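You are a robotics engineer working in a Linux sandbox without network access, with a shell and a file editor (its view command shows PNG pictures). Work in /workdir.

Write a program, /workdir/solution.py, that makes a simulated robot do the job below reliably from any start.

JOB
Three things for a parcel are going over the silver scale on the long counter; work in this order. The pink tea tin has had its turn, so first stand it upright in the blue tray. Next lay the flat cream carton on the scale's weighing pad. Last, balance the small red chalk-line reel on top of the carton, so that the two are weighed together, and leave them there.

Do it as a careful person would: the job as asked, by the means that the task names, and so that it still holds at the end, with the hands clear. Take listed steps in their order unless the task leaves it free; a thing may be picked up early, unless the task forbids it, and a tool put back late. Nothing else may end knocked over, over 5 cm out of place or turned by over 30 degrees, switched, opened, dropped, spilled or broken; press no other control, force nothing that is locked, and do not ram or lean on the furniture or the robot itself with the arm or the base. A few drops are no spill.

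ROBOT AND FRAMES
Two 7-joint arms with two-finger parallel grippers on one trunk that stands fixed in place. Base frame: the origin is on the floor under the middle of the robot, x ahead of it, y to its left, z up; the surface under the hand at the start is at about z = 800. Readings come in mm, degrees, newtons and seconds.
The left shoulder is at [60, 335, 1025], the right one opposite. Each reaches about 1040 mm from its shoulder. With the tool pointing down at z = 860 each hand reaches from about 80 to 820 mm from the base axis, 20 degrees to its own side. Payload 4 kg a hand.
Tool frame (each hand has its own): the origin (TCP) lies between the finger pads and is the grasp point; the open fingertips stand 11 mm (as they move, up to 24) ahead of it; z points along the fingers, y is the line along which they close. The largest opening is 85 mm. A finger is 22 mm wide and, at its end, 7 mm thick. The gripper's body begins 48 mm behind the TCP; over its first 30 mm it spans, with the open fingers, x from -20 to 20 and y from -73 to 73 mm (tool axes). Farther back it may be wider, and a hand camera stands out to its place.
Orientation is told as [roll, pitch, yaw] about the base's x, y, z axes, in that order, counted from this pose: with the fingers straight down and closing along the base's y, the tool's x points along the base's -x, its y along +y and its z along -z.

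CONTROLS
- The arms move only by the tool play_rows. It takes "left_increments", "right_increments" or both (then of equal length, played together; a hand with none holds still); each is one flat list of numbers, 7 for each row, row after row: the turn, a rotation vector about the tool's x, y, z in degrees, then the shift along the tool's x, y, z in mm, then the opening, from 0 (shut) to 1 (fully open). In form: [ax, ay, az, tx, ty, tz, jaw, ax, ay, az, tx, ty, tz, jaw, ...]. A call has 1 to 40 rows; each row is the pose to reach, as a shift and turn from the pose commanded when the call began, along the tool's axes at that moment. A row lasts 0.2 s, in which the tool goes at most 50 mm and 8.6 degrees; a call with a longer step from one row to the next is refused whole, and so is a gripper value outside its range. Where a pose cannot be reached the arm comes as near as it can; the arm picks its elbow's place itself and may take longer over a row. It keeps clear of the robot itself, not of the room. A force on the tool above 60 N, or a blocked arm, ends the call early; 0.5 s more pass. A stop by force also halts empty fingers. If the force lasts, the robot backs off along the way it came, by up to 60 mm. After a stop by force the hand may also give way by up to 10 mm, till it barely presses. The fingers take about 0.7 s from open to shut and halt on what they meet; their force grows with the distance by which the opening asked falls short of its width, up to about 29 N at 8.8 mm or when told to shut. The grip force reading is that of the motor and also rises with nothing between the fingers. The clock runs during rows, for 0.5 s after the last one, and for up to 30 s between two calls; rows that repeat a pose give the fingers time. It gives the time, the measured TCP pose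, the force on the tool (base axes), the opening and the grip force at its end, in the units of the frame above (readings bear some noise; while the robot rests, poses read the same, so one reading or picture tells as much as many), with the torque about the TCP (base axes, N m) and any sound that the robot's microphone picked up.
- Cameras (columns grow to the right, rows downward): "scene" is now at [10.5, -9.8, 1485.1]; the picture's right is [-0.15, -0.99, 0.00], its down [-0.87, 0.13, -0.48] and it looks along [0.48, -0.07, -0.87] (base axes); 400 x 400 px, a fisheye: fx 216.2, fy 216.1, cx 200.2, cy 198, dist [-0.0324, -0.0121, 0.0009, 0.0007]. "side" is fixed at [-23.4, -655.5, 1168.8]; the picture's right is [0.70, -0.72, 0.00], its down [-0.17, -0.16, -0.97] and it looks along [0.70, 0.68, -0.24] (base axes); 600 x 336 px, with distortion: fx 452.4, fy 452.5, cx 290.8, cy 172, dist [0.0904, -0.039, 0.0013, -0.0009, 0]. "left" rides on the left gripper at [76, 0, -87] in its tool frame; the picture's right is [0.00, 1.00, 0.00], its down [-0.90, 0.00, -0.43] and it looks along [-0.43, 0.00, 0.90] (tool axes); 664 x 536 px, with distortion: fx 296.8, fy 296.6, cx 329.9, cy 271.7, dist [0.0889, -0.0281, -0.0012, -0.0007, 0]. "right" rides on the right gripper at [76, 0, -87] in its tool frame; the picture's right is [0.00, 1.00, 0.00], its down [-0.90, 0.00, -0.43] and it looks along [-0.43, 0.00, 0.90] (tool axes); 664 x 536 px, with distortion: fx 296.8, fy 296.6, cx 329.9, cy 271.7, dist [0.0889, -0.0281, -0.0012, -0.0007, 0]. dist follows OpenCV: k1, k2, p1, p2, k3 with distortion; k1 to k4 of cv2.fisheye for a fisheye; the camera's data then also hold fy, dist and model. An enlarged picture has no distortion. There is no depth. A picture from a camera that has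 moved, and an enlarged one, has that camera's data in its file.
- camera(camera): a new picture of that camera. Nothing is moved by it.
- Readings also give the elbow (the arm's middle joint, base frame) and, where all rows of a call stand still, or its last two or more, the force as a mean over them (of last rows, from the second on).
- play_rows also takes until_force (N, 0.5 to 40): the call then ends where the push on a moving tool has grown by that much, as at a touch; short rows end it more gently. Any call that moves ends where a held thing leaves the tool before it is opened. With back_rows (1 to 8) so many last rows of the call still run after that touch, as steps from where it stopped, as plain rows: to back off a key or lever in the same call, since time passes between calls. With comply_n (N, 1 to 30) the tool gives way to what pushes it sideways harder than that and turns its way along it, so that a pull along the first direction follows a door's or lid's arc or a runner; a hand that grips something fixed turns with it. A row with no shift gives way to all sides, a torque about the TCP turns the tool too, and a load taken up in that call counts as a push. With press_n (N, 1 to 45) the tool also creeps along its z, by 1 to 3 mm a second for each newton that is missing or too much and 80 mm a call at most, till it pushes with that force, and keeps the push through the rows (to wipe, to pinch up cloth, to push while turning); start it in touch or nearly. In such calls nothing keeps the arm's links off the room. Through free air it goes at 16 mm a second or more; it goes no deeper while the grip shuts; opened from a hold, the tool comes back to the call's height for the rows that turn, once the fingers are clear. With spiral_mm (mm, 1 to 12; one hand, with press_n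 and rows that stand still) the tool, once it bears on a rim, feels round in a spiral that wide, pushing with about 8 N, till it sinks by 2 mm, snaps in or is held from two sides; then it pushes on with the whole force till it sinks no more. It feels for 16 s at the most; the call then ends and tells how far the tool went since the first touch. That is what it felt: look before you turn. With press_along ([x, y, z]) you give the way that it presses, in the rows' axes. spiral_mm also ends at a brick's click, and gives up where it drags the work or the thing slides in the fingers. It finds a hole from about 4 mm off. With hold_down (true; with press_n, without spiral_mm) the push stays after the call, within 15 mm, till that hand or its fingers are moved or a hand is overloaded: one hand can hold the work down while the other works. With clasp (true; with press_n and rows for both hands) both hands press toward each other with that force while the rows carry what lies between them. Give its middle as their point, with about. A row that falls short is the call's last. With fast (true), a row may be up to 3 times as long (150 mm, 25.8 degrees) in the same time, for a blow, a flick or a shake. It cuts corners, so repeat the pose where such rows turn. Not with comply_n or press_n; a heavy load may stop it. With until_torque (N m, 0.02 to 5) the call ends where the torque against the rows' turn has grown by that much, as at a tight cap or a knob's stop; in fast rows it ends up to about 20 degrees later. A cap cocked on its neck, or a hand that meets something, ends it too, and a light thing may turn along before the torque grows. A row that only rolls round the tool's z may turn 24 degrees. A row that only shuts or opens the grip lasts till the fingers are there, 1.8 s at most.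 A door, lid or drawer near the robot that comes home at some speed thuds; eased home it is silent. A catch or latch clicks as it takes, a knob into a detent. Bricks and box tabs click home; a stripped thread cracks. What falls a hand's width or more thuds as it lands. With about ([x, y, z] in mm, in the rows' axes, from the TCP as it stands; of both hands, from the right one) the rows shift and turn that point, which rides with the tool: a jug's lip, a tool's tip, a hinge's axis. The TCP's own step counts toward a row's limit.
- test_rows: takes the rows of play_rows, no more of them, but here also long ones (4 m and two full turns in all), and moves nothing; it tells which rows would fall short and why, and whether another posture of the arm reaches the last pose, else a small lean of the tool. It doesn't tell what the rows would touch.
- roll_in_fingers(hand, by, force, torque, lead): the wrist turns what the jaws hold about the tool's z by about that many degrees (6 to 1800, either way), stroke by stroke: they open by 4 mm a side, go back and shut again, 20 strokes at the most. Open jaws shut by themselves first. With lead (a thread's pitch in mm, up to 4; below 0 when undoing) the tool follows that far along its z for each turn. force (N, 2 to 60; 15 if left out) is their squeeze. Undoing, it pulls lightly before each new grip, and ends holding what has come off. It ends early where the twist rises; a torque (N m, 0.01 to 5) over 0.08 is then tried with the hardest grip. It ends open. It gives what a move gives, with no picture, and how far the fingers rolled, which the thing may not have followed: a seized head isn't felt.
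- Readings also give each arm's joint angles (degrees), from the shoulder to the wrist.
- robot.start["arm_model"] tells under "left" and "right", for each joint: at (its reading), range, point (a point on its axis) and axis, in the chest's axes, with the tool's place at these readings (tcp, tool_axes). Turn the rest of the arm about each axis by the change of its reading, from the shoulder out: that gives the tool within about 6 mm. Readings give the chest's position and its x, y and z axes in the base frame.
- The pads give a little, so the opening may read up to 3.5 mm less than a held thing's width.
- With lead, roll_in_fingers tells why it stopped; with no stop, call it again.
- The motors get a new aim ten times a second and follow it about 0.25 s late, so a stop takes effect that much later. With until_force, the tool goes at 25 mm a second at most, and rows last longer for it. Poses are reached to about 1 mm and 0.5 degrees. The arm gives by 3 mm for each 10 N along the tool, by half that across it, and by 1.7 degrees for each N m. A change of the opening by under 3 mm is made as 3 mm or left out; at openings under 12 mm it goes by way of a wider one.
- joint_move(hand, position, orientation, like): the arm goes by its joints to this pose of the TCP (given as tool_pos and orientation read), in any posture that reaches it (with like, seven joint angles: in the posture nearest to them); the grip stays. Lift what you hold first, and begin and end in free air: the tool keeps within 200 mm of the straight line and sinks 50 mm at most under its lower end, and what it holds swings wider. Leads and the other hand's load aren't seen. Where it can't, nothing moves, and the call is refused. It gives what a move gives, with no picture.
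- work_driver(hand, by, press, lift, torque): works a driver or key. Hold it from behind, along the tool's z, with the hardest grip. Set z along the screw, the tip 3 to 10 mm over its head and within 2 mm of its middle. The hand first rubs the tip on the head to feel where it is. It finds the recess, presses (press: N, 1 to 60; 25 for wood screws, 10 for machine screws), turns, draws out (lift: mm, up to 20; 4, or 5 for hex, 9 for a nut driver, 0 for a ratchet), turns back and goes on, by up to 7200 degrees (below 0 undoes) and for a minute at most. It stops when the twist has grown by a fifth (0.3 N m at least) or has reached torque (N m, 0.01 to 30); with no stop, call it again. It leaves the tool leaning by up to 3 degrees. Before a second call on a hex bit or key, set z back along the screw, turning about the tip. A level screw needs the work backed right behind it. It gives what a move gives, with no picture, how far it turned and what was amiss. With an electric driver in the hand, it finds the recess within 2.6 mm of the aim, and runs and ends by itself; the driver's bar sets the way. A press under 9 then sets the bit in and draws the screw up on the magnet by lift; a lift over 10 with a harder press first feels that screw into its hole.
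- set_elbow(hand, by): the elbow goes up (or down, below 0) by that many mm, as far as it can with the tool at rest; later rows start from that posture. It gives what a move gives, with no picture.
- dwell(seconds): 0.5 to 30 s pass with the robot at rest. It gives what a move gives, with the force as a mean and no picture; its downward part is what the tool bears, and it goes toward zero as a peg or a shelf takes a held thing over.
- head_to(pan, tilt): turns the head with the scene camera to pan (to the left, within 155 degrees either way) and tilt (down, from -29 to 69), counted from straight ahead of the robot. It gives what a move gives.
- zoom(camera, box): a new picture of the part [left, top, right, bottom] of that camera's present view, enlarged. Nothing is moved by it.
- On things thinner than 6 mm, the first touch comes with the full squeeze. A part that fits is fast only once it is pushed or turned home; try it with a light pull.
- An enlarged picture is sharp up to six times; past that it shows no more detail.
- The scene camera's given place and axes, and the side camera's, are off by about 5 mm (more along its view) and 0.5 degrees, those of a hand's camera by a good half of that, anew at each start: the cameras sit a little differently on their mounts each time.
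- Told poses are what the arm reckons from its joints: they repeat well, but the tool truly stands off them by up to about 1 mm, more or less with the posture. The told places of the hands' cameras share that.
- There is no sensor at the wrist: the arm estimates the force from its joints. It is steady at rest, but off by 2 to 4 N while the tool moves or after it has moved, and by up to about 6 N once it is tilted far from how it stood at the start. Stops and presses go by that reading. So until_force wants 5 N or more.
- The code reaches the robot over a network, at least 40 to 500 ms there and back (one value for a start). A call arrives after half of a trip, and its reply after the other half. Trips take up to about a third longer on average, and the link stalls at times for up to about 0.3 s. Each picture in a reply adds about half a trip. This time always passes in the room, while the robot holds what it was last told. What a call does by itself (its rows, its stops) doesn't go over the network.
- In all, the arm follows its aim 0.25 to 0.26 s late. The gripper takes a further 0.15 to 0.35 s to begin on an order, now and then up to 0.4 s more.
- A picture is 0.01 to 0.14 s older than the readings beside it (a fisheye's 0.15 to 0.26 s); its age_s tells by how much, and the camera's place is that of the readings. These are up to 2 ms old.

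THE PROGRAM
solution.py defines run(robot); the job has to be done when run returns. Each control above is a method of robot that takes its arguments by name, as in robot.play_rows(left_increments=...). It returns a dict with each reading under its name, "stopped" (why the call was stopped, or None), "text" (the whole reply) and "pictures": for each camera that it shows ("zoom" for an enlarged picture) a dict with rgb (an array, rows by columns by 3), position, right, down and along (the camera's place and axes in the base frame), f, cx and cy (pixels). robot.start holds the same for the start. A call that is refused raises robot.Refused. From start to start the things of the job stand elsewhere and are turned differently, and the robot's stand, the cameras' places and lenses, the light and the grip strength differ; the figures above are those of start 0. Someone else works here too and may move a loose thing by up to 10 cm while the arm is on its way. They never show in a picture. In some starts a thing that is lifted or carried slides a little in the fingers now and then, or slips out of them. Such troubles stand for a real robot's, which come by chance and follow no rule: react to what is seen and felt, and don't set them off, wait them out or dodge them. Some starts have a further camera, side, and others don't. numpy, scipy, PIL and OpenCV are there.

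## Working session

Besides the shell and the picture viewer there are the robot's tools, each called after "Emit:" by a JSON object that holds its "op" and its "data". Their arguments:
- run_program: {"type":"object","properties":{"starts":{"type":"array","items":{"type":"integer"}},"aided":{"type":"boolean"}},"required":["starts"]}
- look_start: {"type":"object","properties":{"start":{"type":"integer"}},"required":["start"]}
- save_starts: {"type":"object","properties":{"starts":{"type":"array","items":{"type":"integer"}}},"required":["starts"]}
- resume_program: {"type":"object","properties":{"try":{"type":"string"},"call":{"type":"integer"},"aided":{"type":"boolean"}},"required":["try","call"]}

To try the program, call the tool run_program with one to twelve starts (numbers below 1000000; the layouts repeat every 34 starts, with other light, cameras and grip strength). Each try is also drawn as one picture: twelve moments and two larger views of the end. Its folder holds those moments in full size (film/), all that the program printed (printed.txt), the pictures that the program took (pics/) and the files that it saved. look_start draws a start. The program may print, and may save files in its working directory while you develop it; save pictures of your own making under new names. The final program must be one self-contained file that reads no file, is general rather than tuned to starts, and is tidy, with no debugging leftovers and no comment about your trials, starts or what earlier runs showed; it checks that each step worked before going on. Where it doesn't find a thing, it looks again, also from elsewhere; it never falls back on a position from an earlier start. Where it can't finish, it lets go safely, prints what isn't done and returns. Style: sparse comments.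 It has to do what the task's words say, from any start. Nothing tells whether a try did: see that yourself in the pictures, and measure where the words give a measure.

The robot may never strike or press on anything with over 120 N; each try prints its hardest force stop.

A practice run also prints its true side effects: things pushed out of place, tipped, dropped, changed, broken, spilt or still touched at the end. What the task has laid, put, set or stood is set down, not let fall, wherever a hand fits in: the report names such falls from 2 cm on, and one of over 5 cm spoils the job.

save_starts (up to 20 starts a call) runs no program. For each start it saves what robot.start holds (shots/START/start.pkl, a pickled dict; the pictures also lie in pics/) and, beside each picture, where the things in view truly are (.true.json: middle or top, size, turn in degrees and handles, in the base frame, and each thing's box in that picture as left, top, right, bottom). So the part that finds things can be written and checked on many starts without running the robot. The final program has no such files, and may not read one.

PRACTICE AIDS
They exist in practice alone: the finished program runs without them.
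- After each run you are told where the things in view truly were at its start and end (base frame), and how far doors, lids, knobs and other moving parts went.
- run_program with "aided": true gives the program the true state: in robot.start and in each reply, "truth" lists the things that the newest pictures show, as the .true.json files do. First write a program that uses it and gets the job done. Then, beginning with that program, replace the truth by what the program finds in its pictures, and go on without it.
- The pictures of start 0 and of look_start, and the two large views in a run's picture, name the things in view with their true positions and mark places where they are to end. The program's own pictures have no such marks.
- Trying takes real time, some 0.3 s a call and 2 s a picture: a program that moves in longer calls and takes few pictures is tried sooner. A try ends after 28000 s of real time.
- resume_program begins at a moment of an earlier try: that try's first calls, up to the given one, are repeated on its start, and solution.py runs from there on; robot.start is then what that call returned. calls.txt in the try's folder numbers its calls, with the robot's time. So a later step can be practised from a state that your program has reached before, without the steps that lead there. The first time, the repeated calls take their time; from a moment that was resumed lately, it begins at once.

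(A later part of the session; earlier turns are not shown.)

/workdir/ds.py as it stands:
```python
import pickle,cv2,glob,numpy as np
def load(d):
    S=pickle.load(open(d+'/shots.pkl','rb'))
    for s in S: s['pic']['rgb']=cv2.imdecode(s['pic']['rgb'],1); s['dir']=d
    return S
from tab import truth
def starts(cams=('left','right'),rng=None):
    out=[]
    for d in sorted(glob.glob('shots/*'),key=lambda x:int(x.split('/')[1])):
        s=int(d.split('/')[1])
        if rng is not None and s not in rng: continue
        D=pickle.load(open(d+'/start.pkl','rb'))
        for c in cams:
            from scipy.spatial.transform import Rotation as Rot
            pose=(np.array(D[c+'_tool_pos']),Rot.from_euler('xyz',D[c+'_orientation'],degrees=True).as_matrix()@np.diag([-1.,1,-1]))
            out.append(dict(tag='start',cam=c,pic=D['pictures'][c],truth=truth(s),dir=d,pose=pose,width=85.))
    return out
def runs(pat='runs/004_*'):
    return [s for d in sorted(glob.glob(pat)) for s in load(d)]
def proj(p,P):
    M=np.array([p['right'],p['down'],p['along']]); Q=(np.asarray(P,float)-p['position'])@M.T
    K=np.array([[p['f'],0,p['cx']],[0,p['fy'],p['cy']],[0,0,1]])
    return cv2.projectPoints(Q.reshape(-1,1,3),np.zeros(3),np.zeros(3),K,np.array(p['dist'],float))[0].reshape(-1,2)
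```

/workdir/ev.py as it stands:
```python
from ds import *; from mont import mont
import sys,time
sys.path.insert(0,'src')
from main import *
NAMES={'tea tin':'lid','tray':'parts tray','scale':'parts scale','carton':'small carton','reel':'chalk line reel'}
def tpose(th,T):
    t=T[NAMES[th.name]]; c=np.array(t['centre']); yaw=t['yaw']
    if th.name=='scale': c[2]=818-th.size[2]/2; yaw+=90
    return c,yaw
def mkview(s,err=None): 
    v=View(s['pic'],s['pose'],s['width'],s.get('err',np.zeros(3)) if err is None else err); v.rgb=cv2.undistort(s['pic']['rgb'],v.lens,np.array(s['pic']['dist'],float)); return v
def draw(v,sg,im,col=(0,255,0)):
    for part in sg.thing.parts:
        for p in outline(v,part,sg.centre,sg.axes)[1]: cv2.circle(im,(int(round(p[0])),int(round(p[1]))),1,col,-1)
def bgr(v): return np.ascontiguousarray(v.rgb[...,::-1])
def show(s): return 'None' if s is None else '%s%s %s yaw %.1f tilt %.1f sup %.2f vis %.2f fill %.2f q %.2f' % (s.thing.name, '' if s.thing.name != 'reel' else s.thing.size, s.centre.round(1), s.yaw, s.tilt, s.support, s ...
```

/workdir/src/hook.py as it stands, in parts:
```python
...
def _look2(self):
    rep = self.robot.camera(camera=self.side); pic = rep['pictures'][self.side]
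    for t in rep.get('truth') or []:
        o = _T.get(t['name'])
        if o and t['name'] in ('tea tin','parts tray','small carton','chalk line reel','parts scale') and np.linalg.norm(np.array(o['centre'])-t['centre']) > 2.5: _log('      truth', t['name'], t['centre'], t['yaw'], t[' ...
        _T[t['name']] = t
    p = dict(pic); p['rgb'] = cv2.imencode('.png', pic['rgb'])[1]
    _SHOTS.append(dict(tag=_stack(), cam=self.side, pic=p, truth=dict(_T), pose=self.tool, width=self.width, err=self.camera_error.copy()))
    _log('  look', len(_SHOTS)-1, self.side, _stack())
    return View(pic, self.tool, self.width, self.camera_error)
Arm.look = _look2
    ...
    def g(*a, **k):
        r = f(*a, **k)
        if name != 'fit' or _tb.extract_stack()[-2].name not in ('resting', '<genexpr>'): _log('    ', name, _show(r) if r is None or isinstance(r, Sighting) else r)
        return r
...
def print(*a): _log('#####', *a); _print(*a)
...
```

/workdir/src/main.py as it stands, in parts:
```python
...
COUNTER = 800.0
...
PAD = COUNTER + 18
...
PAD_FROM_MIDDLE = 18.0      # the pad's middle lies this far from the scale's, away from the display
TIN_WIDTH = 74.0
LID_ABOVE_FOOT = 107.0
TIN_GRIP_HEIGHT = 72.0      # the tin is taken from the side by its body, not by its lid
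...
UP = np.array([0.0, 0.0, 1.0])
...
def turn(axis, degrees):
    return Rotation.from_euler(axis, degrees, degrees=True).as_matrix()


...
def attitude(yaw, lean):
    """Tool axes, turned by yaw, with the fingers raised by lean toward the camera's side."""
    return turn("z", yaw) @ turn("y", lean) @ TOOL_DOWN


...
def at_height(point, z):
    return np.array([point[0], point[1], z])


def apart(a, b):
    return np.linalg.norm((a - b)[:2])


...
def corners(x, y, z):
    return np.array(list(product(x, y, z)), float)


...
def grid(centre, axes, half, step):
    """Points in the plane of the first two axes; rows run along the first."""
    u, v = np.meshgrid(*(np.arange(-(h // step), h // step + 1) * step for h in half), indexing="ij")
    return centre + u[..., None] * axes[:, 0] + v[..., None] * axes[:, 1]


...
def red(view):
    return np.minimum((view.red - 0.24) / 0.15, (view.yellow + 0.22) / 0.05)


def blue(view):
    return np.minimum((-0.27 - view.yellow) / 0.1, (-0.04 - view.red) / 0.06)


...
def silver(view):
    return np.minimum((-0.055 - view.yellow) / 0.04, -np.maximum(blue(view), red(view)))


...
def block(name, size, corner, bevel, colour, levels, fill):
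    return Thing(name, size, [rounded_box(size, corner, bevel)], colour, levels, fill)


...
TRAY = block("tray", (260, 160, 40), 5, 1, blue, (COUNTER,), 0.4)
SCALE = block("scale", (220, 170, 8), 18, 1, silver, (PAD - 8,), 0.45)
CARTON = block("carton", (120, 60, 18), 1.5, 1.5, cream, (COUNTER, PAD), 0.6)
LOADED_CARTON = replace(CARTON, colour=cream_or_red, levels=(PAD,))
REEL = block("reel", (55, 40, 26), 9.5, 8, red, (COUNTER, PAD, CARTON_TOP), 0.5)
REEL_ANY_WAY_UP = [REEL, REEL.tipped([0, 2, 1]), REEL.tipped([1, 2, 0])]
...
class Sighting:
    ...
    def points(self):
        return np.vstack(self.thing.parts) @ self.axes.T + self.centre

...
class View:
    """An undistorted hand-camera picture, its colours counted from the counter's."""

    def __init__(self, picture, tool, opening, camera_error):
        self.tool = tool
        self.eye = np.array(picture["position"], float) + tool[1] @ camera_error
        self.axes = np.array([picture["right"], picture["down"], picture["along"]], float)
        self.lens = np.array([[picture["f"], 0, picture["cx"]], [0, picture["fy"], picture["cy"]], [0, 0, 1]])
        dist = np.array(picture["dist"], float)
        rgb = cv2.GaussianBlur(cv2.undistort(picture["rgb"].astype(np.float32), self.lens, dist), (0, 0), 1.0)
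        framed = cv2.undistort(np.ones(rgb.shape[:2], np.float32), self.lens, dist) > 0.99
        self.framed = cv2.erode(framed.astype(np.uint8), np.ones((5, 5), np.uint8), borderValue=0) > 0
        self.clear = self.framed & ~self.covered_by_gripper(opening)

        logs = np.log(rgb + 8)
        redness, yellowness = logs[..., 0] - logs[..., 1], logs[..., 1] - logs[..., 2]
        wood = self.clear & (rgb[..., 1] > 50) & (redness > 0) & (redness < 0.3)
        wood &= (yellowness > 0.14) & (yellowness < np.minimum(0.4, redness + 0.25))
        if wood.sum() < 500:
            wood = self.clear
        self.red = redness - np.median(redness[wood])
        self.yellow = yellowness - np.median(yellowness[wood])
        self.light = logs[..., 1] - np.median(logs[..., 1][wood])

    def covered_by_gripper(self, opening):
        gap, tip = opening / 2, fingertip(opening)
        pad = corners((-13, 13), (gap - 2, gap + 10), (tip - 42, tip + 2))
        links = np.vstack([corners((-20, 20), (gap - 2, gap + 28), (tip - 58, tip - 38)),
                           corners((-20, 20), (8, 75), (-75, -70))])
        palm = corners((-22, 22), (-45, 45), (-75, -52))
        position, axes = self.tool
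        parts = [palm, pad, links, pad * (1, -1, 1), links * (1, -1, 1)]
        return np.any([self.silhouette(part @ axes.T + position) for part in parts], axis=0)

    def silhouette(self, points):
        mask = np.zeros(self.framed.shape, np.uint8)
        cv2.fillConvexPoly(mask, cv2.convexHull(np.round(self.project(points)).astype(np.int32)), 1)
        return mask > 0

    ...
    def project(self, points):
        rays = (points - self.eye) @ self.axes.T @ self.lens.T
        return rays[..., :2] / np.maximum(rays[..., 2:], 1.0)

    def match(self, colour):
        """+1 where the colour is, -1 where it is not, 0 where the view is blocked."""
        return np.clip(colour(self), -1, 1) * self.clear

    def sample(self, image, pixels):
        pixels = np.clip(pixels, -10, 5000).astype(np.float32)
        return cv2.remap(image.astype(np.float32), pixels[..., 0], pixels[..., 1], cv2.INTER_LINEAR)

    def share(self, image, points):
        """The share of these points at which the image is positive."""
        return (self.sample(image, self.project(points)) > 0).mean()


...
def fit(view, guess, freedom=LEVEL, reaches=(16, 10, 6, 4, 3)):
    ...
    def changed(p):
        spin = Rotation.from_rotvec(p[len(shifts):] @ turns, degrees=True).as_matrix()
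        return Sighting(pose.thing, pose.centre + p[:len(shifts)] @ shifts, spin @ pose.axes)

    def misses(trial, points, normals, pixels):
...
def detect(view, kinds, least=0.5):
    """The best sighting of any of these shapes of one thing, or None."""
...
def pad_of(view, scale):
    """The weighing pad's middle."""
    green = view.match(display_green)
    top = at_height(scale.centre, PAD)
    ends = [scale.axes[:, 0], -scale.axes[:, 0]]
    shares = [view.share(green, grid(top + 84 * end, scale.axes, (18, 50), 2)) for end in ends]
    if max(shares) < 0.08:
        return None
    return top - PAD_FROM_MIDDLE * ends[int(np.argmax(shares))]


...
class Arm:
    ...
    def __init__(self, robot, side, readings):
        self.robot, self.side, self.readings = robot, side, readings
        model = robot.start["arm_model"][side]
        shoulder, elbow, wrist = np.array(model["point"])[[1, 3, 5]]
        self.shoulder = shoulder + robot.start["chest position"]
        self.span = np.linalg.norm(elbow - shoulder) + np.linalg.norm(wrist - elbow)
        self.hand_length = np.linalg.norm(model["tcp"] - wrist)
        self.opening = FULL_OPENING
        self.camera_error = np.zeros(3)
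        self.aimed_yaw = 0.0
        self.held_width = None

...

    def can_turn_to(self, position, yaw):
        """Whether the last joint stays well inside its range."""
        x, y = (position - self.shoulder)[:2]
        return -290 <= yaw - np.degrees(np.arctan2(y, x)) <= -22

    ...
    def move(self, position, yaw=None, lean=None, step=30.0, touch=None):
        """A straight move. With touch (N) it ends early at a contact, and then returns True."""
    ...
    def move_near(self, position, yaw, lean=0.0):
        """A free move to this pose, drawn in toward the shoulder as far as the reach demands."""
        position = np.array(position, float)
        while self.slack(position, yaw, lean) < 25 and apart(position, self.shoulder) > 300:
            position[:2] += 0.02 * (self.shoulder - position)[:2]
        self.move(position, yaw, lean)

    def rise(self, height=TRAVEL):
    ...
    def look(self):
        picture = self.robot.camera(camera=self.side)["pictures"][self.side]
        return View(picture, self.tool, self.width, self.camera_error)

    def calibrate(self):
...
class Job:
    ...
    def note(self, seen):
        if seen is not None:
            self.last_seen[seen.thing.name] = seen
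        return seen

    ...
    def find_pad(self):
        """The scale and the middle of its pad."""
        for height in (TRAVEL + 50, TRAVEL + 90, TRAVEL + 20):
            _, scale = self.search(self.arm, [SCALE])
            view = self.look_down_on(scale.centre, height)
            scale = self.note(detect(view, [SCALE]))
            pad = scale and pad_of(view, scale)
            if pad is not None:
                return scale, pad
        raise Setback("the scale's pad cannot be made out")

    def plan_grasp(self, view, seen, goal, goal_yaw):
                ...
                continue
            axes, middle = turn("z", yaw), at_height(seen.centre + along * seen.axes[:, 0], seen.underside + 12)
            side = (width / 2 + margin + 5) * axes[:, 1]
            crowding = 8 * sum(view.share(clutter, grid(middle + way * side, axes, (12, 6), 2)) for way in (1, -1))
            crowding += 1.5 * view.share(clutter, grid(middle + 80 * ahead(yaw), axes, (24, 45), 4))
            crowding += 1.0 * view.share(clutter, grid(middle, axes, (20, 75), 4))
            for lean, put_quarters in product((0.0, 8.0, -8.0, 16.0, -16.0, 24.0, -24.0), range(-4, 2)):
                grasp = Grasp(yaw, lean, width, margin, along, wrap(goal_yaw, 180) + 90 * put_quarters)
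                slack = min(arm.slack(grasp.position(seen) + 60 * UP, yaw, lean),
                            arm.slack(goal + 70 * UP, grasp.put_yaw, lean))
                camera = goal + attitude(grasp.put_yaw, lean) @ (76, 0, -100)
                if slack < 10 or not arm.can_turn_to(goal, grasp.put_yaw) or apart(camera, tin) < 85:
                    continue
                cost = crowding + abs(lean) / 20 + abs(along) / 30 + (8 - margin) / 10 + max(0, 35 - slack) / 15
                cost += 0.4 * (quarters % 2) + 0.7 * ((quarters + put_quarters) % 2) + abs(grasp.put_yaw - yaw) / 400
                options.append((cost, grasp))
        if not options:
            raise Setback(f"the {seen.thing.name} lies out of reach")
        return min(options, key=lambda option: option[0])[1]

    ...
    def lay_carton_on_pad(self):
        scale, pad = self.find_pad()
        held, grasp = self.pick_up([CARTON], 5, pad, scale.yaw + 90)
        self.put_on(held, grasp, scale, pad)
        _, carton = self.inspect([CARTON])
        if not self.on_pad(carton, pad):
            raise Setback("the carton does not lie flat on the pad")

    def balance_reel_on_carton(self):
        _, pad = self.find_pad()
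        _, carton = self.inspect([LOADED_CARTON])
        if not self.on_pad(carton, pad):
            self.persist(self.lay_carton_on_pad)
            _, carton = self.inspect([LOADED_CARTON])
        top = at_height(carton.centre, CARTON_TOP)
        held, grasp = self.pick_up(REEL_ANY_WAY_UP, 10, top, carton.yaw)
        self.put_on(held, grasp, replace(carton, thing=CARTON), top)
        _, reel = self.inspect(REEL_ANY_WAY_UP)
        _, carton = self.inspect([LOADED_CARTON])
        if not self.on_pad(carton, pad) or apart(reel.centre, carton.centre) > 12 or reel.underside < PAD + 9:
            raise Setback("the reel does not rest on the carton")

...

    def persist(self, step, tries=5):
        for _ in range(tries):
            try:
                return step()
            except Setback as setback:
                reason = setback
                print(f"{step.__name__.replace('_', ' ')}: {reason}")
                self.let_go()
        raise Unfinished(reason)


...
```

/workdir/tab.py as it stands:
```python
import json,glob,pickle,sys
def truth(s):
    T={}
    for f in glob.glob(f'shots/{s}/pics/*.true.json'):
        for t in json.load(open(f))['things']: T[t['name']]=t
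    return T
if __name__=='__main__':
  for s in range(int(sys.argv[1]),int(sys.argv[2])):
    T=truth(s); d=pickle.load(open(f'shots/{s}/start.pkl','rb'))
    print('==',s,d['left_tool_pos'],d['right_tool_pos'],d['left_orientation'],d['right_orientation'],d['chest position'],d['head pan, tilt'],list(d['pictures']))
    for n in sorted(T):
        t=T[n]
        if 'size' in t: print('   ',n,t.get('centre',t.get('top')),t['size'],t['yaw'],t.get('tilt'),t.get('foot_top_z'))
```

View /workdir/m.png

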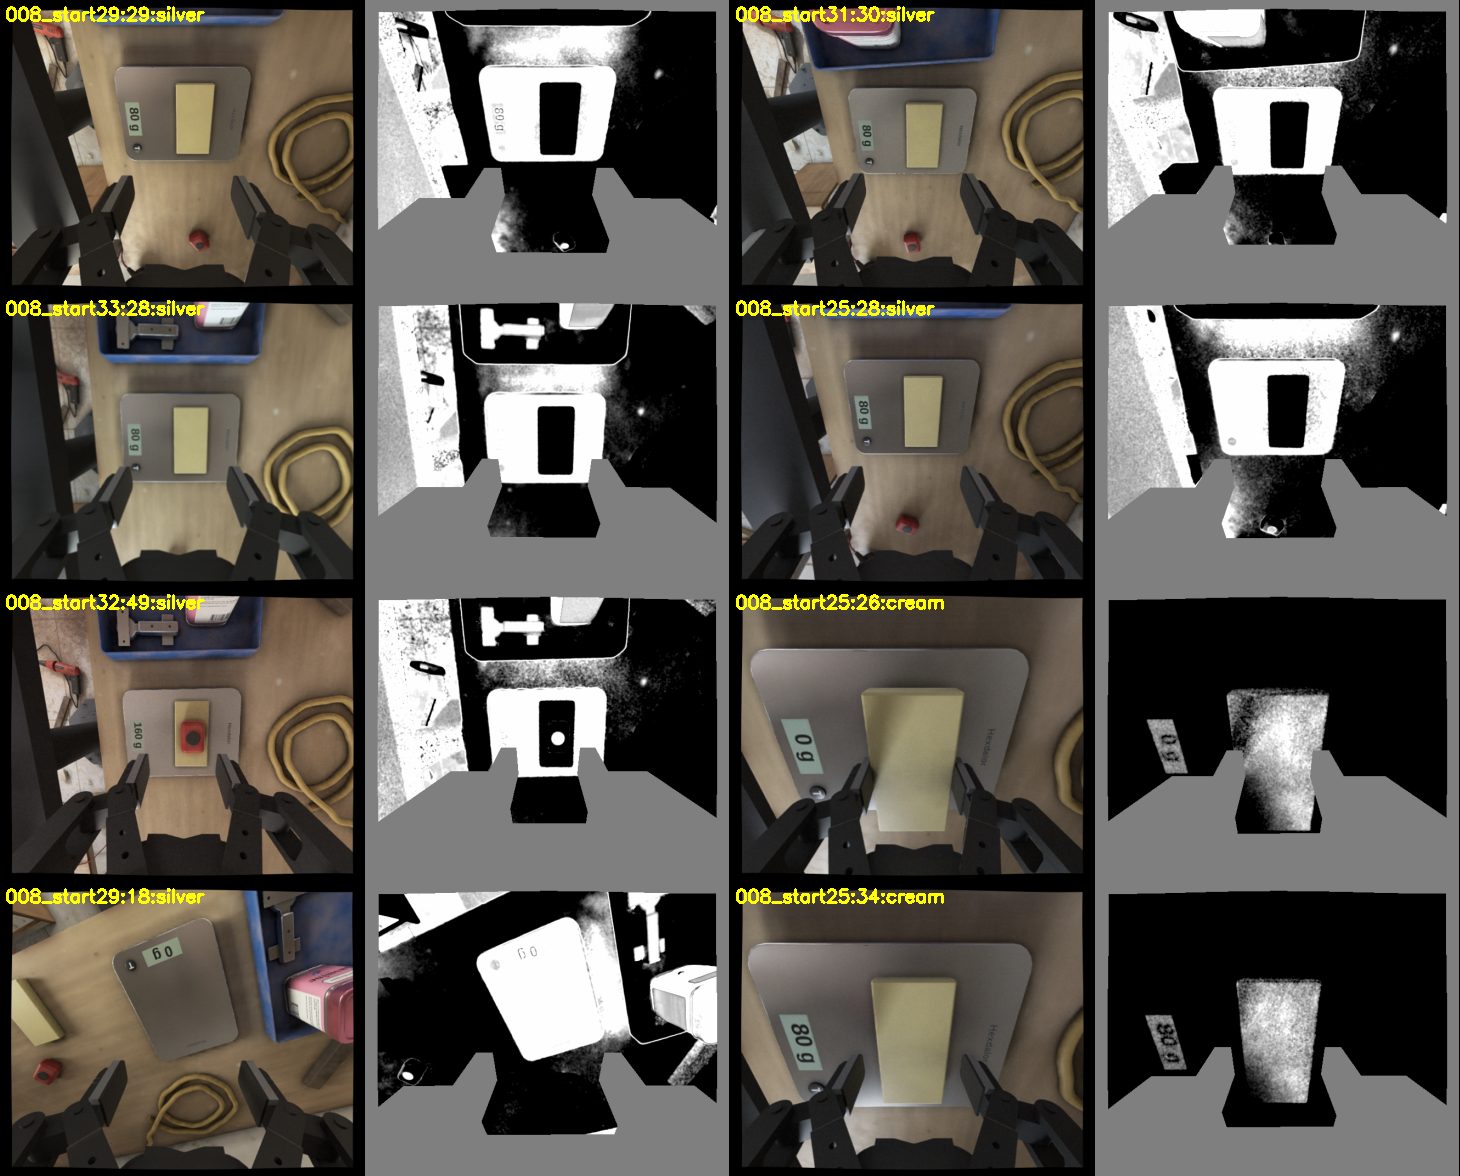

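```bash
cd /workdir && cat > t5.py <<'EOF'
from ev import *
def raw(v,s):
    rgb=cv2.GaussianBlur(v.rgb.astype(np.float32),(0,0),1); L=np.log(rgb+8); return L[...,0]-L[...,1],L[...,1]-L[...,2],rgb[...,1]
for d in ['runs/008_start25','runs/008_start29','runs/008_start32','runs/007_start13','runs/007_start18','runs/006_start1']:
    S=load(d); print(d); o=[]
    for i,s in enumerate(S[:45]):
        if s['cam']!='right': continue
        v=mkview(s); r,y,g=raw(v,s)
        o.append('%d:%.2f,%.2f'%(i,(r-v.red).mean(),(y-v.yellow).mean()))
    print(' '.join(o))
EOF
python t5.py
```

```text
runs/008_start25
0:0.14,0.17 1:0.14,0.17 4:0.15,0.18 5:0.14,0.17 6:0.14,0.17 7:0.14,0.17 8:0.15,0.18 11:0.16,0.18 13:0.15,0.18 14:0.15,0.18 15:0.15,0.18 16:0.15,0.18 17:0.14,0.18 18:0.12,0.17 19:0.12,0.17 20:0.14,0.17 21:0.14,0.18 22:0.14,0.19 23:0.14,0.19 24:0.14,0.19 25:0.14,0.19 26:0.09,0.17 27:0.13,0.17 28:0.12,0.17 29:0.14,0.18 30:0.14,0.18 31:0.14,0.18 32:0.11,0.17 33:0.10,0.17 34:0.09,0.18 35:0.12,0.17 36:0.10,0.17 37:0.09,0.18 38:0.08,0.18 39:0.12,0.17 40:0.10,0.17 41:0.09,0.18 42:0.12,0.17 43:0.10,0.17 44:0.09,0.18
runs/008_start29
0:0.16,0.26 1:0.16,0.26 4:0.18,0.27 5:0.17,0.26 6:0.17,0.26 7:0.18,0.26 8:0.18,0.27 11:0.19,0.27 13:0.19,0.27 14:0.19,0.27 15:0.19,0.27 16:0.19,0.27 17:0.16,0.26 18:0.15,0.26 19:0.15,0.26 20:0.16,0.27 21:0.16,0.27 22:0.16,0.27 23:0.16,0.27 24:0.16,0.27 25:0.15,0.23 26:0.15,0.23 27:0.15,0.24 28:0.15,0.24 29:0.15,0.25 30:0.15,0.24 31:0.15,0.24 32:0.15,0.25 33:0.15,0.24 34:0.14,0.23 35:0.15,0.22 36:0.15,0.20 37:0.15,0.23 38:0.13,0.23 39:0.13,0.23 40:0.15,0.25 41:0.15,0.25 42:0.15,0.25 43:0.16,0.26 44:0.17,0.27
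runs/008_start32
0:0.19,0.23 1:0.19,0.23 4:0.22,0.23 5:0.21,0.22 6:0.22,0.22 7:0.22,0.23 10:0.23,0.23 12:0.23,0.23 13:0.22,0.23 14:0.22,0.23 15:0.22,0.23 16:0.19,0.23 17:0.18,0.22 18:0.18,0.22 19:0.20,0.24 20:0.20,0.23 21:0.19,0.23 22:0.19,0.23 23:0.20,0.24 24:0.18,0.20 25:0.18,0.21 26:0.18,0.21 27:0.19,0.22 28:0.19,0.22 29:0.19,0.22 30:0.19,0.22 31:0.19,0.22 32:0.18,0.20 33:0.18,0.19 34:0.18,0.19 35:0.18,0.20 36:0.18,0.20 37:0.18,0.21 38:0.18,0.21 39:0.18,0.21 40:0.19,0.23 41:0.19,0.23 42:0.19,0.23 43:0.19,0.22 44:0.19,0.23
runs/007_start13
0:0.16,0.22 1:0.16,0.22 4:0.18,0.23 5:0.18,0.23 6:0.19,0.23 7:0.19,0.23 10:0.20,0.24 12:0.20,0.23 13:0.19,0.23 14:0.19,0.23 15:0.19,0.23 16:0.15,0.22 17:0.15,0.22 18:0.15,0.22 19:0.15,0.22 20:0.15,0.22 21:0.16,0.23 22:0.16,0.22 23:0.16,0.23 24:0.16,0.23 25:0.16,0.24 26:0.16,0.24 27:0.16,0.24 28:0.16,0.23 29:0.15,0.22 30:0.16,0.23 31:0.16,0.23 32:0.16,0.23 33:0.15,0.23 34:0.15,0.23 35:0.15,0.23 36:0.15,0.22 37:0.15,0.22 38:0.16,0.23 39:0.15,0.23 40:0.15,0.23 41:0.15,0.23 42:0.14,0.24 43:0.15,0.24 44:0.15,0.22
runs/007_start18
0:0.17,0.24 1:0.17,0.24 4:0.19,0.24 5:0.18,0.23 6:0.19,0.24 7:0.19,0.24 10:0.20,0.24 12:0.20,0.25 13:0.20,0.25 14:0.19,0.25 15:0.20,0.25 16:0.17,0.24 17:0.16,0.24 18:0.16,0.24 19:0.17,0.24 20:0.16,0.24 21:0.15,0.24 22:0.15,0.24 23:0.16,0.24 24:0.15,0.22 25:0.16,0.23 26:0.16,0.23 27:0.16,0.23 28:0.16,0.22 29:0.16,0.23 30:0.17,0.23 31:0.16,0.24 32:0.17,0.24 33:0.17,0.24 34:0.17,0.25 35:0.17,0.24 36:0.15,0.21 37:0.16,0.23 38:0.16,0.23
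runs/006_start1
0:0.19,0.24 1:0.19,0.24 4:0.21,0.24 5:0.21,0.23 6:0.22,0.23 7:0.22,0.24 10:0.22,0.24 12:0.22,0.24 13:0.22,0.24 14:0.22,0.24 15:0.22,0.24 16:0.19,0.24 17:0.18,0.23 18:0.18,0.23 19:0.19,0.25 20:0.19,0.24 21:0.19,0.24 22:0.19,0.24 23:0.19,0.25 24:0.18,0.22 25:0.18,0.22 26:0.18,0.22 27:0.18,0.22 28:0.18,0.22 29:0.18,0.21 30:0.19,0.24 31:0.20,0.24 32:0.20,0.24 33:0.20,0.24 34:0.20,0.24 35:0.20,0.24 36:0.18,0.21 37:0.18,0.21 38:0.18,0.22
```

```bash
cd /workdir && python - <<'EOF'
s=open('src/main.py').read()
def rep(a,b):
    global s
    assert s.count(a)==1,(a,s.count(a)); s=s.replace(a,b)
rep("    def __init__(self, picture, tool, opening, camera_error):","    def __init__(self, picture, tool, opening, camera_error, wood=None):")
a=s.index("        logs = np.log(rgb + 8)"); b=s.index("    def covered_by_gripper")
s=s[:a]+'''        r, g, b = np.log(rgb + 8).transpose(2, 0, 1)
        tones = np.array([r - g, g - b, g])
        self.wood = self.counter_tones(tones) if wood is None else wood
        self.red, self.yellow, self.light = tones - self.wood[:, None, None]

    def counter_tones(self, tones):
        pixels = self.project(grid(np.array([570.0, self.eye[1], COUNTER]), np.eye(3), (200, 330), 5))
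        seen = self.sample(self.clear, pixels) > 0.99
        return np.array([np.median(self.sample(tone, pixels)[seen]) for tone in tones])

'''+s[b:]
rep('''        self.camera_error = np.zeros(3)
        self.aimed''','''        self.camera_error = np.zeros(3)
        self.wood = None
        self.aimed''')
rep('''        return View(picture, self.tool, self.width, self.camera_error)
''','''        view = View(picture, self.tool, self.width, self.camera_error, self.wood)
        self.wood = view.wood
        return view
''')
open('src/main.py','w').write(s)
h=open('src/hook.py').read()
h=h.replace("    return View(pic, self.tool, self.width, self.camera_error)","    v = View(pic, self.tool, self.width, self.camera_error, self.wood); self.wood = v.wood; return v")
open('src/hook.py','w').write(h)
e=open('ev.py').read()
e=e.replace("    v=View(s['pic'],s['pose'],s['width'],s.get('err',np.zeros(3)) if err is None else err);","    f=s.get('first'); w=None\n    if f is not None:\n        if 'wood' not in f: f['wood']=View(f['pic'],f['pose'],f['width'],np.zeros(3)).wood\n        w=f['wood']\n    v=View(s['pic'],s['pose'],s['width'],s.get('err',np.zeros(3)) if err is None else err,w);")
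open('ev.py','w').write(e)
d=open('ds.py').read()
d=d.replace("    return S\nfrom tab","    for s in S: s['first']=next(t for t in S if t['cam']==s['cam'])\n    return S\nfrom tab")
open('ds.py','w').write(d)
EOF
cat > t6.py <<'EOF'
from ev import *
def tr(s,name,th,dz=0):
    c,y=tpose(th,s['truth']); return Sighting(th,c,turn('z',y))
def pc(a): return ' '.join('%5.2f'%x for x in np.percentile(a,[2,50,98])) if len(a)>20 else '-'
for d in sorted(glob.glob('runs/00[678]_*'),key=lambda d:int(d.split('start')[1])):
    S=load(d); ins=[];out=[];ca=[]
    for s in S[:48]:
        if s['cam']!='right' or not ('find_pad' in s['tag'] or 'put_on' in s['tag']): continue
        v=mkview(s); sil=v.silhouette(tr(s,'',SCALE).points).astype(np.uint8)
        oth=v.silhouette(tr(s,'',CARTON).points)|v.silhouette(tr(s,'',REEL).points)|v.silhouette(tr(s,'',TRAY).points)
        oth=cv2.dilate(oth.astype(np.uint8),np.ones((15,15)))>0
        i=(cv2.erode(sil,np.ones((11,11)))>0)&~oth&v.clear&(v.red>-0.15); o=(cv2.dilate(sil,np.ones((61,61)))>0)&~(cv2.dilate(sil,np.ones((15,15)))>0)&~oth&v.clear
        top=grid(np.array([600.,0,800]),np.eye(3),(0,0),1)
        sc=tr(s,'',SCALE); band=v.silhouette(corners((sc.centre[0]-110,sc.centre[0]+130),(sc.centre[1]-140,sc.centre[1]+140),(800,)))
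        o&=band
        c=(cv2.erode(v.silhouette(tr(s,'',CARTON).points).astype(np.uint8),np.ones((9,9)))>0)&v.clear&~(cv2.dilate(v.silhouette(tr(s,'',REEL).points).astype(np.uint8),np.ones((15,15)))>0)
        ins.append(np.c_[v.red[i],v.yellow[i]]); out.append(np.c_[v.red[o],v.yellow[o]]); ca.append(np.c_[v.red[c],v.yellow[c]])
    if not ins: continue
    ins,out,ca=map(np.vstack,(ins,out,ca))
    print('%2s'%d.split('start')[1],S[0]['wood'][:2].round(2),'scale y',pc(ins[:,1]),'r',pc(ins[:,0]),'| ring y',pc(out[:,1]),'r',pc(out[:,0]),'| carton y',pc(ca[:,1]),'r',pc(ca[:,0]))
EOF
python t6.py
```

```text
 1 [0.19 0.24] scale y -0.18 -0.15 -0.12 r -0.11 -0.08 -0.04 | ring y -0.06 -0.03  0.00 r -0.03 -0.01  0.01 | carton y -0.03  0.09  0.12 r -0.10 -0.07 -0.03
 2 [0.13 0.16] scale y -0.16 -0.12 -0.09 r -0.11 -0.07 -0.04 | ring y -0.06 -0.00  0.03 r -0.04 -0.01  0.02 | carton y -0.05  0.10  0.14 r -0.11 -0.07 -0.02
 3 [0.21 0.24] scale y -0.20 -0.15 -0.10 r -0.12 -0.07 -0.04 | ring y -0.14 -0.03  0.01 r -0.05 -0.02  0.01 | carton y -0.05  0.09  0.12 r -0.11 -0.08 -0.03
 4 [0.14 0.23] scale y -0.20 -0.15 -0.12 r -0.12 -0.08 -0.05 | ring y -0.12 -0.02  0.01 r -0.04 -0.01  0.01 | carton y -0.08  0.08  0.12 r -0.11 -0.08 -0.04
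 5 [0.14 0.22] scale y -0.18 -0.15 -0.11 r -0.12 -0.09 -0.05 | ring y -0.09 -0.04  0.01 r -0.04 -0.01  0.01 | carton y -0.01  0.09  0.13 r -0.09 -0.06 -0.03
 5 [0.14 0.22] scale y -0.18 -0.15 -0.10 r -0.12 -0.09 -0.06 | ring y -0.09 -0.03  0.01 r -0.04 -0.02  0.01 | carton y -0.01  0.10  0.13 r -0.09 -0.06 -0.04
 6 [0.08 0.2 ] scale y -0.16 -0.13 -0.04 r -0.12 -0.07 -0.04 | ring y -0.13 -0.03  0.01 r -0.04 -0.02  0.01 | carton y -0.03  0.09  0.13 r -0.09 -0.06 -0.01
 7 [0.19 0.27] scale y -0.21 -0.15 -0.10 r -0.14 -0.11 -0.06 | ring y -0.08 -0.04  0.01 r -0.05 -0.03 -0.01 | carton y -0.01  0.09  0.12 r -0.12 -0.08 -0.04
 8 [0.21 0.27] scale y -0.24 -0.16 -0.12 r -0.12 -0.07 -0.04 | ring y -0.11 -0.06  0.01 r -0.04 -0.01  0.01 | carton y -0.07  0.08  0.11 r -0.11 -0.07 -0.03
 9 [0.17 0.26] scale y -0.22 -0.16 -0.12 r -0.12 -0.08 -0.05 | ring y -0.08 -0.03  0.01 r -0.04 -0.01  0.02 | carton y -0.03  0.09  0.12 r -0.10 -0.07 -0.03
10 [0.09 0.19] scale y -0.21 -0.14 -0.07 r -0.14 -0.08 -0.01 | ring y -0.08 -0.03  0.01 r -0.03 -0.01  0.00 | carton y -0.02  0.10  0.13 r -0.10 -0.07 -0.03
11 [0.07 0.18] scale y -0.19 -0.15 -0.11 r -0.12 -0.09 -0.06 | ring y -0.10 -0.02  0.00 r -0.05 -0.02 -0.00 | carton y -0.05  0.09  0.12 r -0.11 -0.07 -0.03
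12 [0.15 0.19] scale y -0.17 -0.15 -0.12 r -0.12 -0.09 -0.06 | ring y -0.10 -0.01  0.01 r -0.05 -0.01  0.01 | carton y -0.07  0.09  0.13 r -0.11 -0.08 -0.04
13 [0.16 0.22] scale y -0.21 -0.14 -0.09 r -0.13 -0.09 -0.05 | ring y -0.05 -0.01  0.03 r -0.04 -0.01  0.02 | carton y  0.03  0.09  0.13 r -0.10 -0.07 -0.04
14 [0.14 0.2 ] scale y -0.18 -0.15 -0.11 r -0.12 -0.10 -0.06 | ring y -0.04 -0.00  0.01 r -0.03 -0.01  0.00 | carton y -0.02  0.09  0.12 r -0.10 -0.07 -0.04
15 [0.17 0.24] scale y -0.21 -0.15 -0.12 r -0.13 -0.09 -0.04 | ring y -0.08 -0.03  0.00 r -0.03 -0.01  0.01 | carton y  0.01  0.09  0.12 r -0.09 -0.06 -0.05
16 [0.11 0.17] scale y -0.19 -0.13 -0.06 r -0.12 -0.07 -0.03 | ring y -0.04 -0.01  0.01 r -0.04 -0.01  0.02 | carton y -0.03  0.10  0.13 r -0.11 -0.07 -0.04
17 [0.18 0.28] scale y -0.21 -0.15 -0.11 r -0.12 -0.08 -0.05 | ring y -0.09 -0.04  0.01 r -0.04 -0.01  0.01 | carton y -0.01  0.10  0.13 r -0.09 -0.07 -0.04
18 [0.17 0.24] scale y -0.19 -0.14 -0.10 r -0.12 -0.09 -0.06 | ring y -0.08 -0.02  0.03 r -0.04 -0.01  0.02 | carton y  0.02  0.10  0.13 r -0.09 -0.07 -0.05
19 [0.15 0.2 ] scale y -0.16 -0.13 -0.08 r -0.11 -0.07 -0.05 | ring y -0.03 -0.00  0.02 r -0.03 -0.00  0.02 | carton y -0.05  0.10  0.14 r -0.10 -0.07 -0.03
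20 [0.11 0.22] scale y -0.19 -0.15 -0.12 r -0.12 -0.08 -0.06 | ring y -0.09 -0.03  0.00 r -0.04 -0.01  0.02 | carton y -0.08  0.08  0.12 r -0.11 -0.07 -0.04
21 [0.13 0.24] scale y -0.22 -0.15 -0.12 r -0.12 -0.07 -0.05 | ring y -0.11 -0.04  0.01 r -0.04 -0.01  0.01 | carton y -0.05  0.09  0.11 r -0.11 -0.07 -0.03
22 [0.19 0.23] scale y -0.21 -0.14 -0.09 r -0.14 -0.10 -0.06 | ring y -0.07 -0.02  0.04 r -0.06 -0.01  0.01 | carton y  0.02  0.08  0.12 r -0.11 -0.09 -0.06
23 [0.12 0.24] scale y -0.20 -0.15 -0.10 r -0.12 -0.08 -0.05 | ring y -0.09 -0.03  0.01 r -0.04 -0.01  0.01 | carton y -0.03  0.09  0.12 r -0.10 -0.07 -0.04
24 [0.11 0.17] scale y -0.17 -0.12 -0.09 r -0.11 -0.08 -0.05 | ring y -0.03  0.00  0.04 r -0.04 -0.01  0.01 | carton y  0.11  0.13  0.14 r -0.07 -0.06 -0.05
25 [0.14 0.18] scale y -0.17 -0.14 -0.10 r -0.12 -0.09 -0.06 | ring y -0.12 -0.04 -0.00 r -0.06 -0.03  0.01 | carton y -0.06  0.09  0.13 r -0.13 -0.08 -0.05
26 [0.14 0.19] scale y -0.18 -0.15 -0.12 r -0.12 -0.09 -0.07 | ring y -0.05 -0.01  0.01 r -0.03 -0.01  0.01 | carton y -0.01  0.10  0.12 r -0.10 -0.06 -0.04
27 [0.17 0.25] scale y -0.20 -0.15 -0.11 r -0.11 -0.07 -0.04 | ring y -0.08 -0.03  0.01 r -0.03 -0.01  0.01 | carton y -0.05  0.10  0.13 r -0.10 -0.07 -0.03
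28 [0.16 0.27] scale y -0.22 -0.15 -0.10 r -0.13 -0.09 -0.06 | ring y -0.08 -0.04  0.01 r -0.03 -0.01  0.01 | carton y -0.01  0.10  0.13 r -0.09 -0.06 -0.04
29 [0.17 0.26] scale y -0.22 -0.15 -0.11 r -0.12 -0.08 -0.05 | ring y -0.12 -0.05  0.02 r -0.05 -0.02  0.01 | carton y -0.03  0.10  0.12 r -0.12 -0.08 -0.04
30 [0.16 0.25] scale y -0.22 -0.15 -0.11 r -0.13 -0.09 -0.06 | ring y -0.10 -0.02  0.01 r -0.04 -0.02  0.00 | carton y -0.02  0.10  0.13 r -0.10 -0.07 -0.04
31 [0.12 0.2 ] scale y -0.18 -0.14 -0.11 r -0.12 -0.09 -0.07 | ring y -0.10 -0.04  0.02 r -0.04 -0.02  0.01 | carton y -0.01  0.10  0.13 r -0.09 -0.06 -0.03
32 [0.19 0.23] scale y -0.22 -0.16 -0.12 r -0.13 -0.09 -0.06 | ring y -0.08 -0.04  0.01 r -0.03 -0.01  0.01 | carton y -0.02  0.08  0.11 r -0.10 -0.07 -0.04
33 [0.1  0.23] scale y -0.23 -0.16 -0.12 r -0.12 -0.07 -0.04 | ring y -0.12 -0.06  0.00 r -0.04 -0.01  0.00 | carton y -0.03  0.08  0.11 r -0.10 -0.07 -0.03
```

```bash
cd /workdir && python - <<'EOF'
s=open('src/main.py').read()
def rep(a,b):
    global s
    assert s.count(a)==1,(a,s.count(a)); s=s.replace(a,b)
rep("    return np.minimum((-0.055 - view.yellow) / 0.04, -np.maximum(blue(view), red(view)))","    return np.minimum((-0.18 - view.yellow - 1.5 * view.red) / 0.08, -blue(view))")
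open('src/main.py','w').write(s)
EOF
cat > t7.py <<'EOF'
from ev import *
from multiprocessing import Pool
def job(d):
    S=load(d); o=[]
    for i,s in enumerate(S[:50]):
        if s['cam']!='right' or 'find_pad' not in s['tag']: continue
        v=mkview(s); c,y=tpose(SCALE,s['truth']); g=detect(v,[SCALE]); p=g and pad_of(v,g)
        o.append((d[5:],i,s['tag'][:6],None if g is None else round(float(apart(g.centre,c)),1),None if p is None else round(float(apart(p,c+(18,0,0))),1),0 if g is None else round(g.support,2),0 if g is None else round(g.visible,2),0 if g is None else round(g.fill,2)))
    return o
if __name__=='__main__':
    R=sum(Pool(2).map(job,sorted(glob.glob(sys.argv[1]))),[])
    print(len(R))
    for r in R:
        if r[3] is None or r[4] is None or r[3]>4 or r[4]>4 or r[5]<0.85: print(*r)
    print(np.percentile([r[3] for r in R if r[3] is not None],[50,90,100]),np.percentile([r[5] for r in R if r[3] is not None],[0,10,50]))
EOF
OMP_NUM_THREADS=1 python t7.py 'runs/00[5678]_*'
```

```text
194
006_start3 17 search 1.6 1.6 0.82 0.99 0.98
006_start3 18 look_d 0.8 0.6 0.8 1.0 0.99
006_start3 27 search 1.3 1.2 0.83 0.93 0.73
006_start3 29 look_d 0.8 0.6 0.83 1.0 0.72
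006_start7 17 search 4.3 4.3 1.0 1.0 1.0
007_start14 17 search 4.6 4.6 1.0 1.0 0.99
007_start14 35 search None None 0 0 0
007_start14 36 search 5.1 5.1 1.0 1.0 0.77
007_start16 26 search 3.6 None 1.0 0.64 0.99
008_start24 21 search None None 0 0 0
008_start24 25 search None None 0 0 0
008_start24 29 search None None 0 0 0
008_start24 33 search None None 0 0 0
008_start27 16 search 4.2 4.2 1.0 1.0 0.98
008_start28 16 search 4.1 4.1 1.0 1.0 0.98
[1.2  2.92 5.1 ] [0.8  0.92 1.  ]
```

```bash
cd /workdir && cat > t8.py <<'EOF'
from ev import *
acc=0;n=0;rows=[]
for d in sorted(glob.glob('runs/00[678]_*')):
    S=load(d)
    for i,s in enumerate(S[:50]):
        if not s['tag'].startswith('look_down_on<find_pad'): continue
        v=mkview(s); g=detect(v,[SCALE]); c=at_height(g.centre,PAD); ax=g.axes if g.axes[0,0]>0 else g.axes@turn('z',180)
        G=grid(c,ax,(110,85),1); m=v.sample(v.match(display_green),v.project(G))>0
        acc=acc+m;n+=1
        gm=v.match(display_green)
        rows.append([v.share(gm,grid(c-84*ax[:,0]+o*ax[:,1],ax,(10,30),2)) for o in (0,25,-25,45)]+[v.share(gm,grid(c+84*ax[:,0],ax,(10,30),2))])
a=acc/n; print(n,np.where(a.max(1)>0.5)[0][[0,-1]]-110,np.where(a.max(0)>0.5)[0][[0,-1]]-85)
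print(np.percentile(rows,[0,5,50,100],axis=0).round(2))
EOF
python t8.py
```

```text
91 [-98 -74] [-30  30]
[[0.56 0.4  0.27 0.22 0.  ]
 [0.91 0.54 0.53 0.24 0.  ]
 [0.99 0.58 0.6  0.26 0.  ]
 [1.   0.61 0.65 0.29 0.  ]]
```

```bash
cd /workdir && python - <<'EOF'
s=open('src/main.py').read()
def rep(a,b):
    global s
    assert s.count(a)==1,(a,s.count(a)); s=s.replace(a,b)
rep('''    """The weighing pad's middle."""
    green = view.match(display_green)
    top = at_height(scale.centre, PAD)
    ends = [scale.axes[:, 0], -scale.axes[:, 0]]
    shares = [view.share(green, grid(top + 84 * end, scale.axes, (18, 50), 2)) for end in ends]
    if max(shares) < 0.08:
        return None
    return top - PAD_FROM_MIDDLE * ends[int(np.argmax(shares))]
''','''    """The weighing pad's middle, or None if the display does not show at either end of the scale."""
    top = at_height(scale.centre, PAD)
    for end in (scale.axes[:, 0], -scale.axes[:, 0]):
        display = grid(top + DISPLAY_FROM_MIDDLE * end, scale.axes, (10, 28), 2)
        if view.share(view.match(display_green), display) > 0.7:
            return top - PAD_FROM_MIDDLE * end
    return None
''')
rep('''TIN_WIDTH = 74.0
''','''DISPLAY_FROM_MIDDLE = 86.0
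TIN_WIDTH = 74.0
''')
rep('''        position = np.array(position, float)
        while self.slack(position, yaw, lean) < 25 and apart(position, self.shoulder) > 300:
            position[:2] += 0.02 * (self.shoulder - position)[:2]
        self.move(position, yaw, lean)
''','''        goal = self.drawn_in(position, [(yaw, lean)])
        if self.slack_between((*self.position, self.yaw, self.lean), (*goal, yaw, lean)) < 10:
            turning_place = self.drawn_in(goal, np.linspace((self.yaw, self.lean), (yaw, lean), 12))
            self.move(turning_place)
            self.move(turning_place, yaw, lean)
        self.move(goal, yaw, lean)
''')
rep('''    def can_turn_to(self''','''    def slack_between(self, start, end):
        return min(self.slack(pose[:3], *pose[3:]) for pose in np.linspace(start, end, 9)[1:])

    def drawn_in(self, position, attitudes):
        position = np.array(position, float)
        while min(self.slack(position, *a) for a in attitudes) < 25 and apart(position, self.shoulder) > 300:
            position[:2] += 0.02 * (self.shoulder - position)[:2]
        return position

    def can_turn_to(self''')
rep('''                slack = min(arm.slack(grasp.position(seen) + 60 * UP, yaw, lean),
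                            arm.slack(goal + 70 * UP, grasp.put_yaw, lean))
                camera = goal + attitude(grasp.put_yaw, lean) @ (76, 0, -100)
                if slack < 10 or not arm.can_turn_to(goal, grasp.put_yaw) or apart(camera, tin) < 85:
                    continue
''','''                camera = goal + attitude(grasp.put_yaw, lean) @ (76, 0, -100)
                if not arm.can_turn_to(goal, grasp.put_yaw) or apart(camera, tin) < 85:
                    continue
                lifted, over_goal = grasp.position(seen) + 70 * UP, goal + 60 * UP
                slack = min(arm.slack(lifted, yaw, lean),
                            arm.slack_between((*lifted, yaw, lean), (*over_goal, grasp.put_yaw, lean)))
                if slack < 10:
                    continue
''')
rep("scale = self.note(detect(view, [SCALE]))","scale = self.note(detect(view, [SCALE], 0.7))")
rep("def persist(self, step, tries=5):","def persist(self, step, tries=10):")
rep('''CARTON = block("carton", (120, 60, 18), 1.5, 1.5, cream, (COUNTER, PAD), 0.6)
LOADED_CARTON = replace(CARTON, colour=cream_or_red, levels=(PAD,))
''','''CARTON = block("carton", (120, 60, 18), 1.5, 1.5, cream, (COUNTER, PAD), 0.35)
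''')
s=s.replace("[LOADED_CARTON]","[CARTON]").replace("replace(carton, thing=CARTON)","carton")
open('src/main.py','w').write(s)
EOF
cat > t9.py <<'EOF'
from ev import *
from multiprocessing import Pool
def job(d):
    S=load(d); o=[]
    for i,s in enumerate(S[:60]):
        if s['cam']!='right' or not ('inspect' in s['tag']): continue
        v=mkview(s)
        for kinds in ([CARTON],REEL_ANY_WAY_UP):
            if NAMES[kinds[0].name] not in s['truth']: continue
            c,y=tpose(kinds[0],s['truth']); near=apart(c,s['pose'][0])<40 and s['tag'].startswith('look_d')
            t=time.time(); g=(measure if near else detect)(v,kinds); t=time.time()-t
            vis=v.share(v.clear,Sighting(kinds[0],c,turn('z',y)).points[None])
            o.append((d[5:],i,s['tag'][:6],kinds[0].name,near,None if g is None else round(float(np.linalg.norm(g.centre-c)),1),round(vis,2),round(t,2),show(g)))
    return o
if __name__=='__main__':
    R=sum(Pool(2).map(job,sorted(glob.glob(sys.argv[1]))),[])
    print(len(R)); pickle.dump(R,open('t9.pkl','wb'))
    for r in R:
        if (r[5] is None and r[6]>0.9) or (r[5] is not None and r[5]>(5 if r[4] else 12)): print(*r)
    for n in ('carton','reel'): print(np.percentile([r[5] for r in R if r[4] and r[3]==n and r[5] is not None],[50,90,100]),max(r[7] for r in R if r[3]==n))
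EOF
time OMP_NUM_THREADS=1 python t9.py 'runs/00[5678]_*' | cut -c1-170 | tail -60
```

```text
007_start12 38 look_d carton True None 1.0 0.09 None
007_start13 22 look_d reel False 363.6 0.32 1.76 reel(55, 40, 26) [ 378.9 -419.6  813. ] yaw 123.4 tilt 0.0 sup 0.91 vis 0.39 fill 0.90 q 0.60
007_start14 39 look_d reel True 8.6 1.0 0.44 reel(55, 40, 26) [ 355.4 -256.   821.3] yaw -0.2 tilt 12.4 sup 1.00 vis 1.00 fill 0.79 q 1.00
007_start14 45 look_d carton True None 1.0 0.09 None
007_start14 46 look_d carton True None 1.0 0.09 None
007_start15 34 look_d reel True 5.8 1.0 0.29 reel(55, 40, 26) [372.7 -55.4 818.7] yaw 71.6 tilt 11.4 sup 1.00 vis 1.00 fill 0.79 q 1.00
007_start15 40 look_d carton True None 1.0 0.08 None
007_start15 41 look_d carton True None 1.0 0.12 None
007_start16 40 look_d reel True 5.6 1.0 0.28 reel(55, 40, 26) [363.9 -97.5 818.5] yaw 84.2 tilt 10.8 sup 1.00 vis 1.00 fill 0.78 q 1.00
007_start16 46 look_d carton True None 1.0 0.08 None
007_start16 47 look_d carton True None 1.0 0.08 None
007_start17 31 look_d reel True 10.2 1.0 0.3 reel(55, 40, 26) [ 368.  -244.5  823.2] yaw 157.9 tilt 11.8 sup 1.00 vis 1.00 fill 0.79 q 1.00
007_start17 37 look_d carton True None 1.0 0.11 None
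007_start17 38 look_d carton True None 1.0 0.08 None
007_start18 37 look_d carton True None 1.0 0.08 None
007_start18 38 look_d carton True None 1.0 0.08 None
007_start19 48 look_d carton True None 1.0 0.08 None
007_start19 49 look_d carton True None 1.0 0.08 None
007_start20 36 look_d carton True None 1.0 0.09 None
007_start20 37 look_d carton True None 1.0 0.08 None
007_start21 47 look_d carton True None 1.0 0.09 None
007_start21 48 look_d carton True None 1.0 0.09 None
007_start22 18 search reel False 25.4 0.86 0.27 reel(55, 40, 26) [ 396.1 -213.3  831. ] yaw 3.8 tilt 0.0 sup 0.99 vis 0.69 fill 0.77 q 0.99
007_start22 31 look_d reel True 7.3 1.0 0.3 reel(55, 40, 26) [ 397.7 -231.2  820.1] yaw 3.3 tilt 9.9 sup 1.00 vis 1.00 fill 0.78 q 1.00
007_start22 37 look_d carton True None 1.0 0.34 None
007_start5 36 look_d carton True None 1.0 0.1 None
007_start5 37 look_d carton True None 1.0 0.09 None
008_start23 36 look_d carton True None 1.0 0.08 None
008_start23 37 look_d carton True None 1.0 0.08 None
008_start26 37 look_d carton True None 1.0 0.09 None
008_start26 38 look_d carton True None 1.0 0.09 None
008_start27 28 look_d reel False 14.5 0.48 1.78 reel(55, 40, 26) [ 383.  -210.9  813. ] yaw 71.3 tilt 0.0 sup 1.00 vis 0.39 fill 0.77 q 0.65
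008_start27 31 look_d reel False 14.5 0.42 1.53 reel(55, 40, 26) [ 382.9 -210.9  813. ] yaw 70.2 tilt 0.0 sup 1.00 vis 0.39 fill 0.76 q 0.65
008_start27 32 search reel False 14.5 0.39 1.5 reel(55, 40, 26) [ 383.  -210.9  813. ] yaw 70.4 tilt 0.0 sup 1.00 vis 0.38 fill 0.78 q 0.62
008_start27 39 look_d carton True None 1.0 0.09 None
008_start27 40 look_d carton True None 1.0 0.09 None
008_start28 36 look_d carton True None 1.0 0.09 None
008_start28 37 look_d carton True None 1.0 0.09 None
008_start29 50 look_d carton True None 1.0 0.09 None
008_start29 51 look_d carton True None 1.0 0.1 None
008_start30 49 look_d carton True None 1.0 0.1 None
008_start30 50 look_d carton True None 1.0 0.09 None
008_start31 50 look_d carton True None 1.0 0.09 None
008_start31 51 look_d carton True None 1.0 0.09 None
008_start32 18 search reel False 27.2 0.9 0.3 reel(55, 40, 26) [609.9 -70.3 831. ] yaw 101.8 tilt 0.0 sup 0.99 vis 0.81 fill 0.76 q 0.99
008_start32 40 look_d reel True 6.2 1.0 0.3 reel(55, 40, 26) [623.8 -84.1 819.2] yaw 100.8 tilt 7.6 sup 1.00 vis 1.00 fill 0.78 q 1.00
008_start32 46 look_d carton True None 1.0 0.09 None
008_start32 47 look_d carton True None 1.0 0.09 None
008_start32 50 look_d carton True None 1.0 0.09 None
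008_start32 53 look_d carton True None 1.0 0.09 None
008_start32 54 search carton False None 1.0 0.09 None
008_start32 55 search carton False None 1.0 0.44 None
008_start32 56 search reel False 568.0 0.0 3.16 reel(40, 26, 55) [ 490.1 -456.9  863.5] yaw 55.7 tilt 0.0 sup 0.66 vis 1.00 fill 0.85 q 0.66
008_start32 57 search carton False None 1.0 0.09 None
008_start32 59 search carton False None 1.0 0.22 None
008_start33 42 look_d reel True 6.4 1.0 0.36 reel(55, 40, 26) [ 456.9 -157.7  819. ] yaw 75.4 tilt 10.7 sup 1.00 vis 1.00 fill 0.79 q 1.00
008_start33 48 look_d carton True None 1.0 0.29 None
008_start33 49 look_d carton True None 1.0 0.24 None
[1.5 2.4 4.6] 0.55
[ 1.4  2.3 10.2] 3.16
real	3m32.115s
user	6m18.868s
sys	0m8.326s
```

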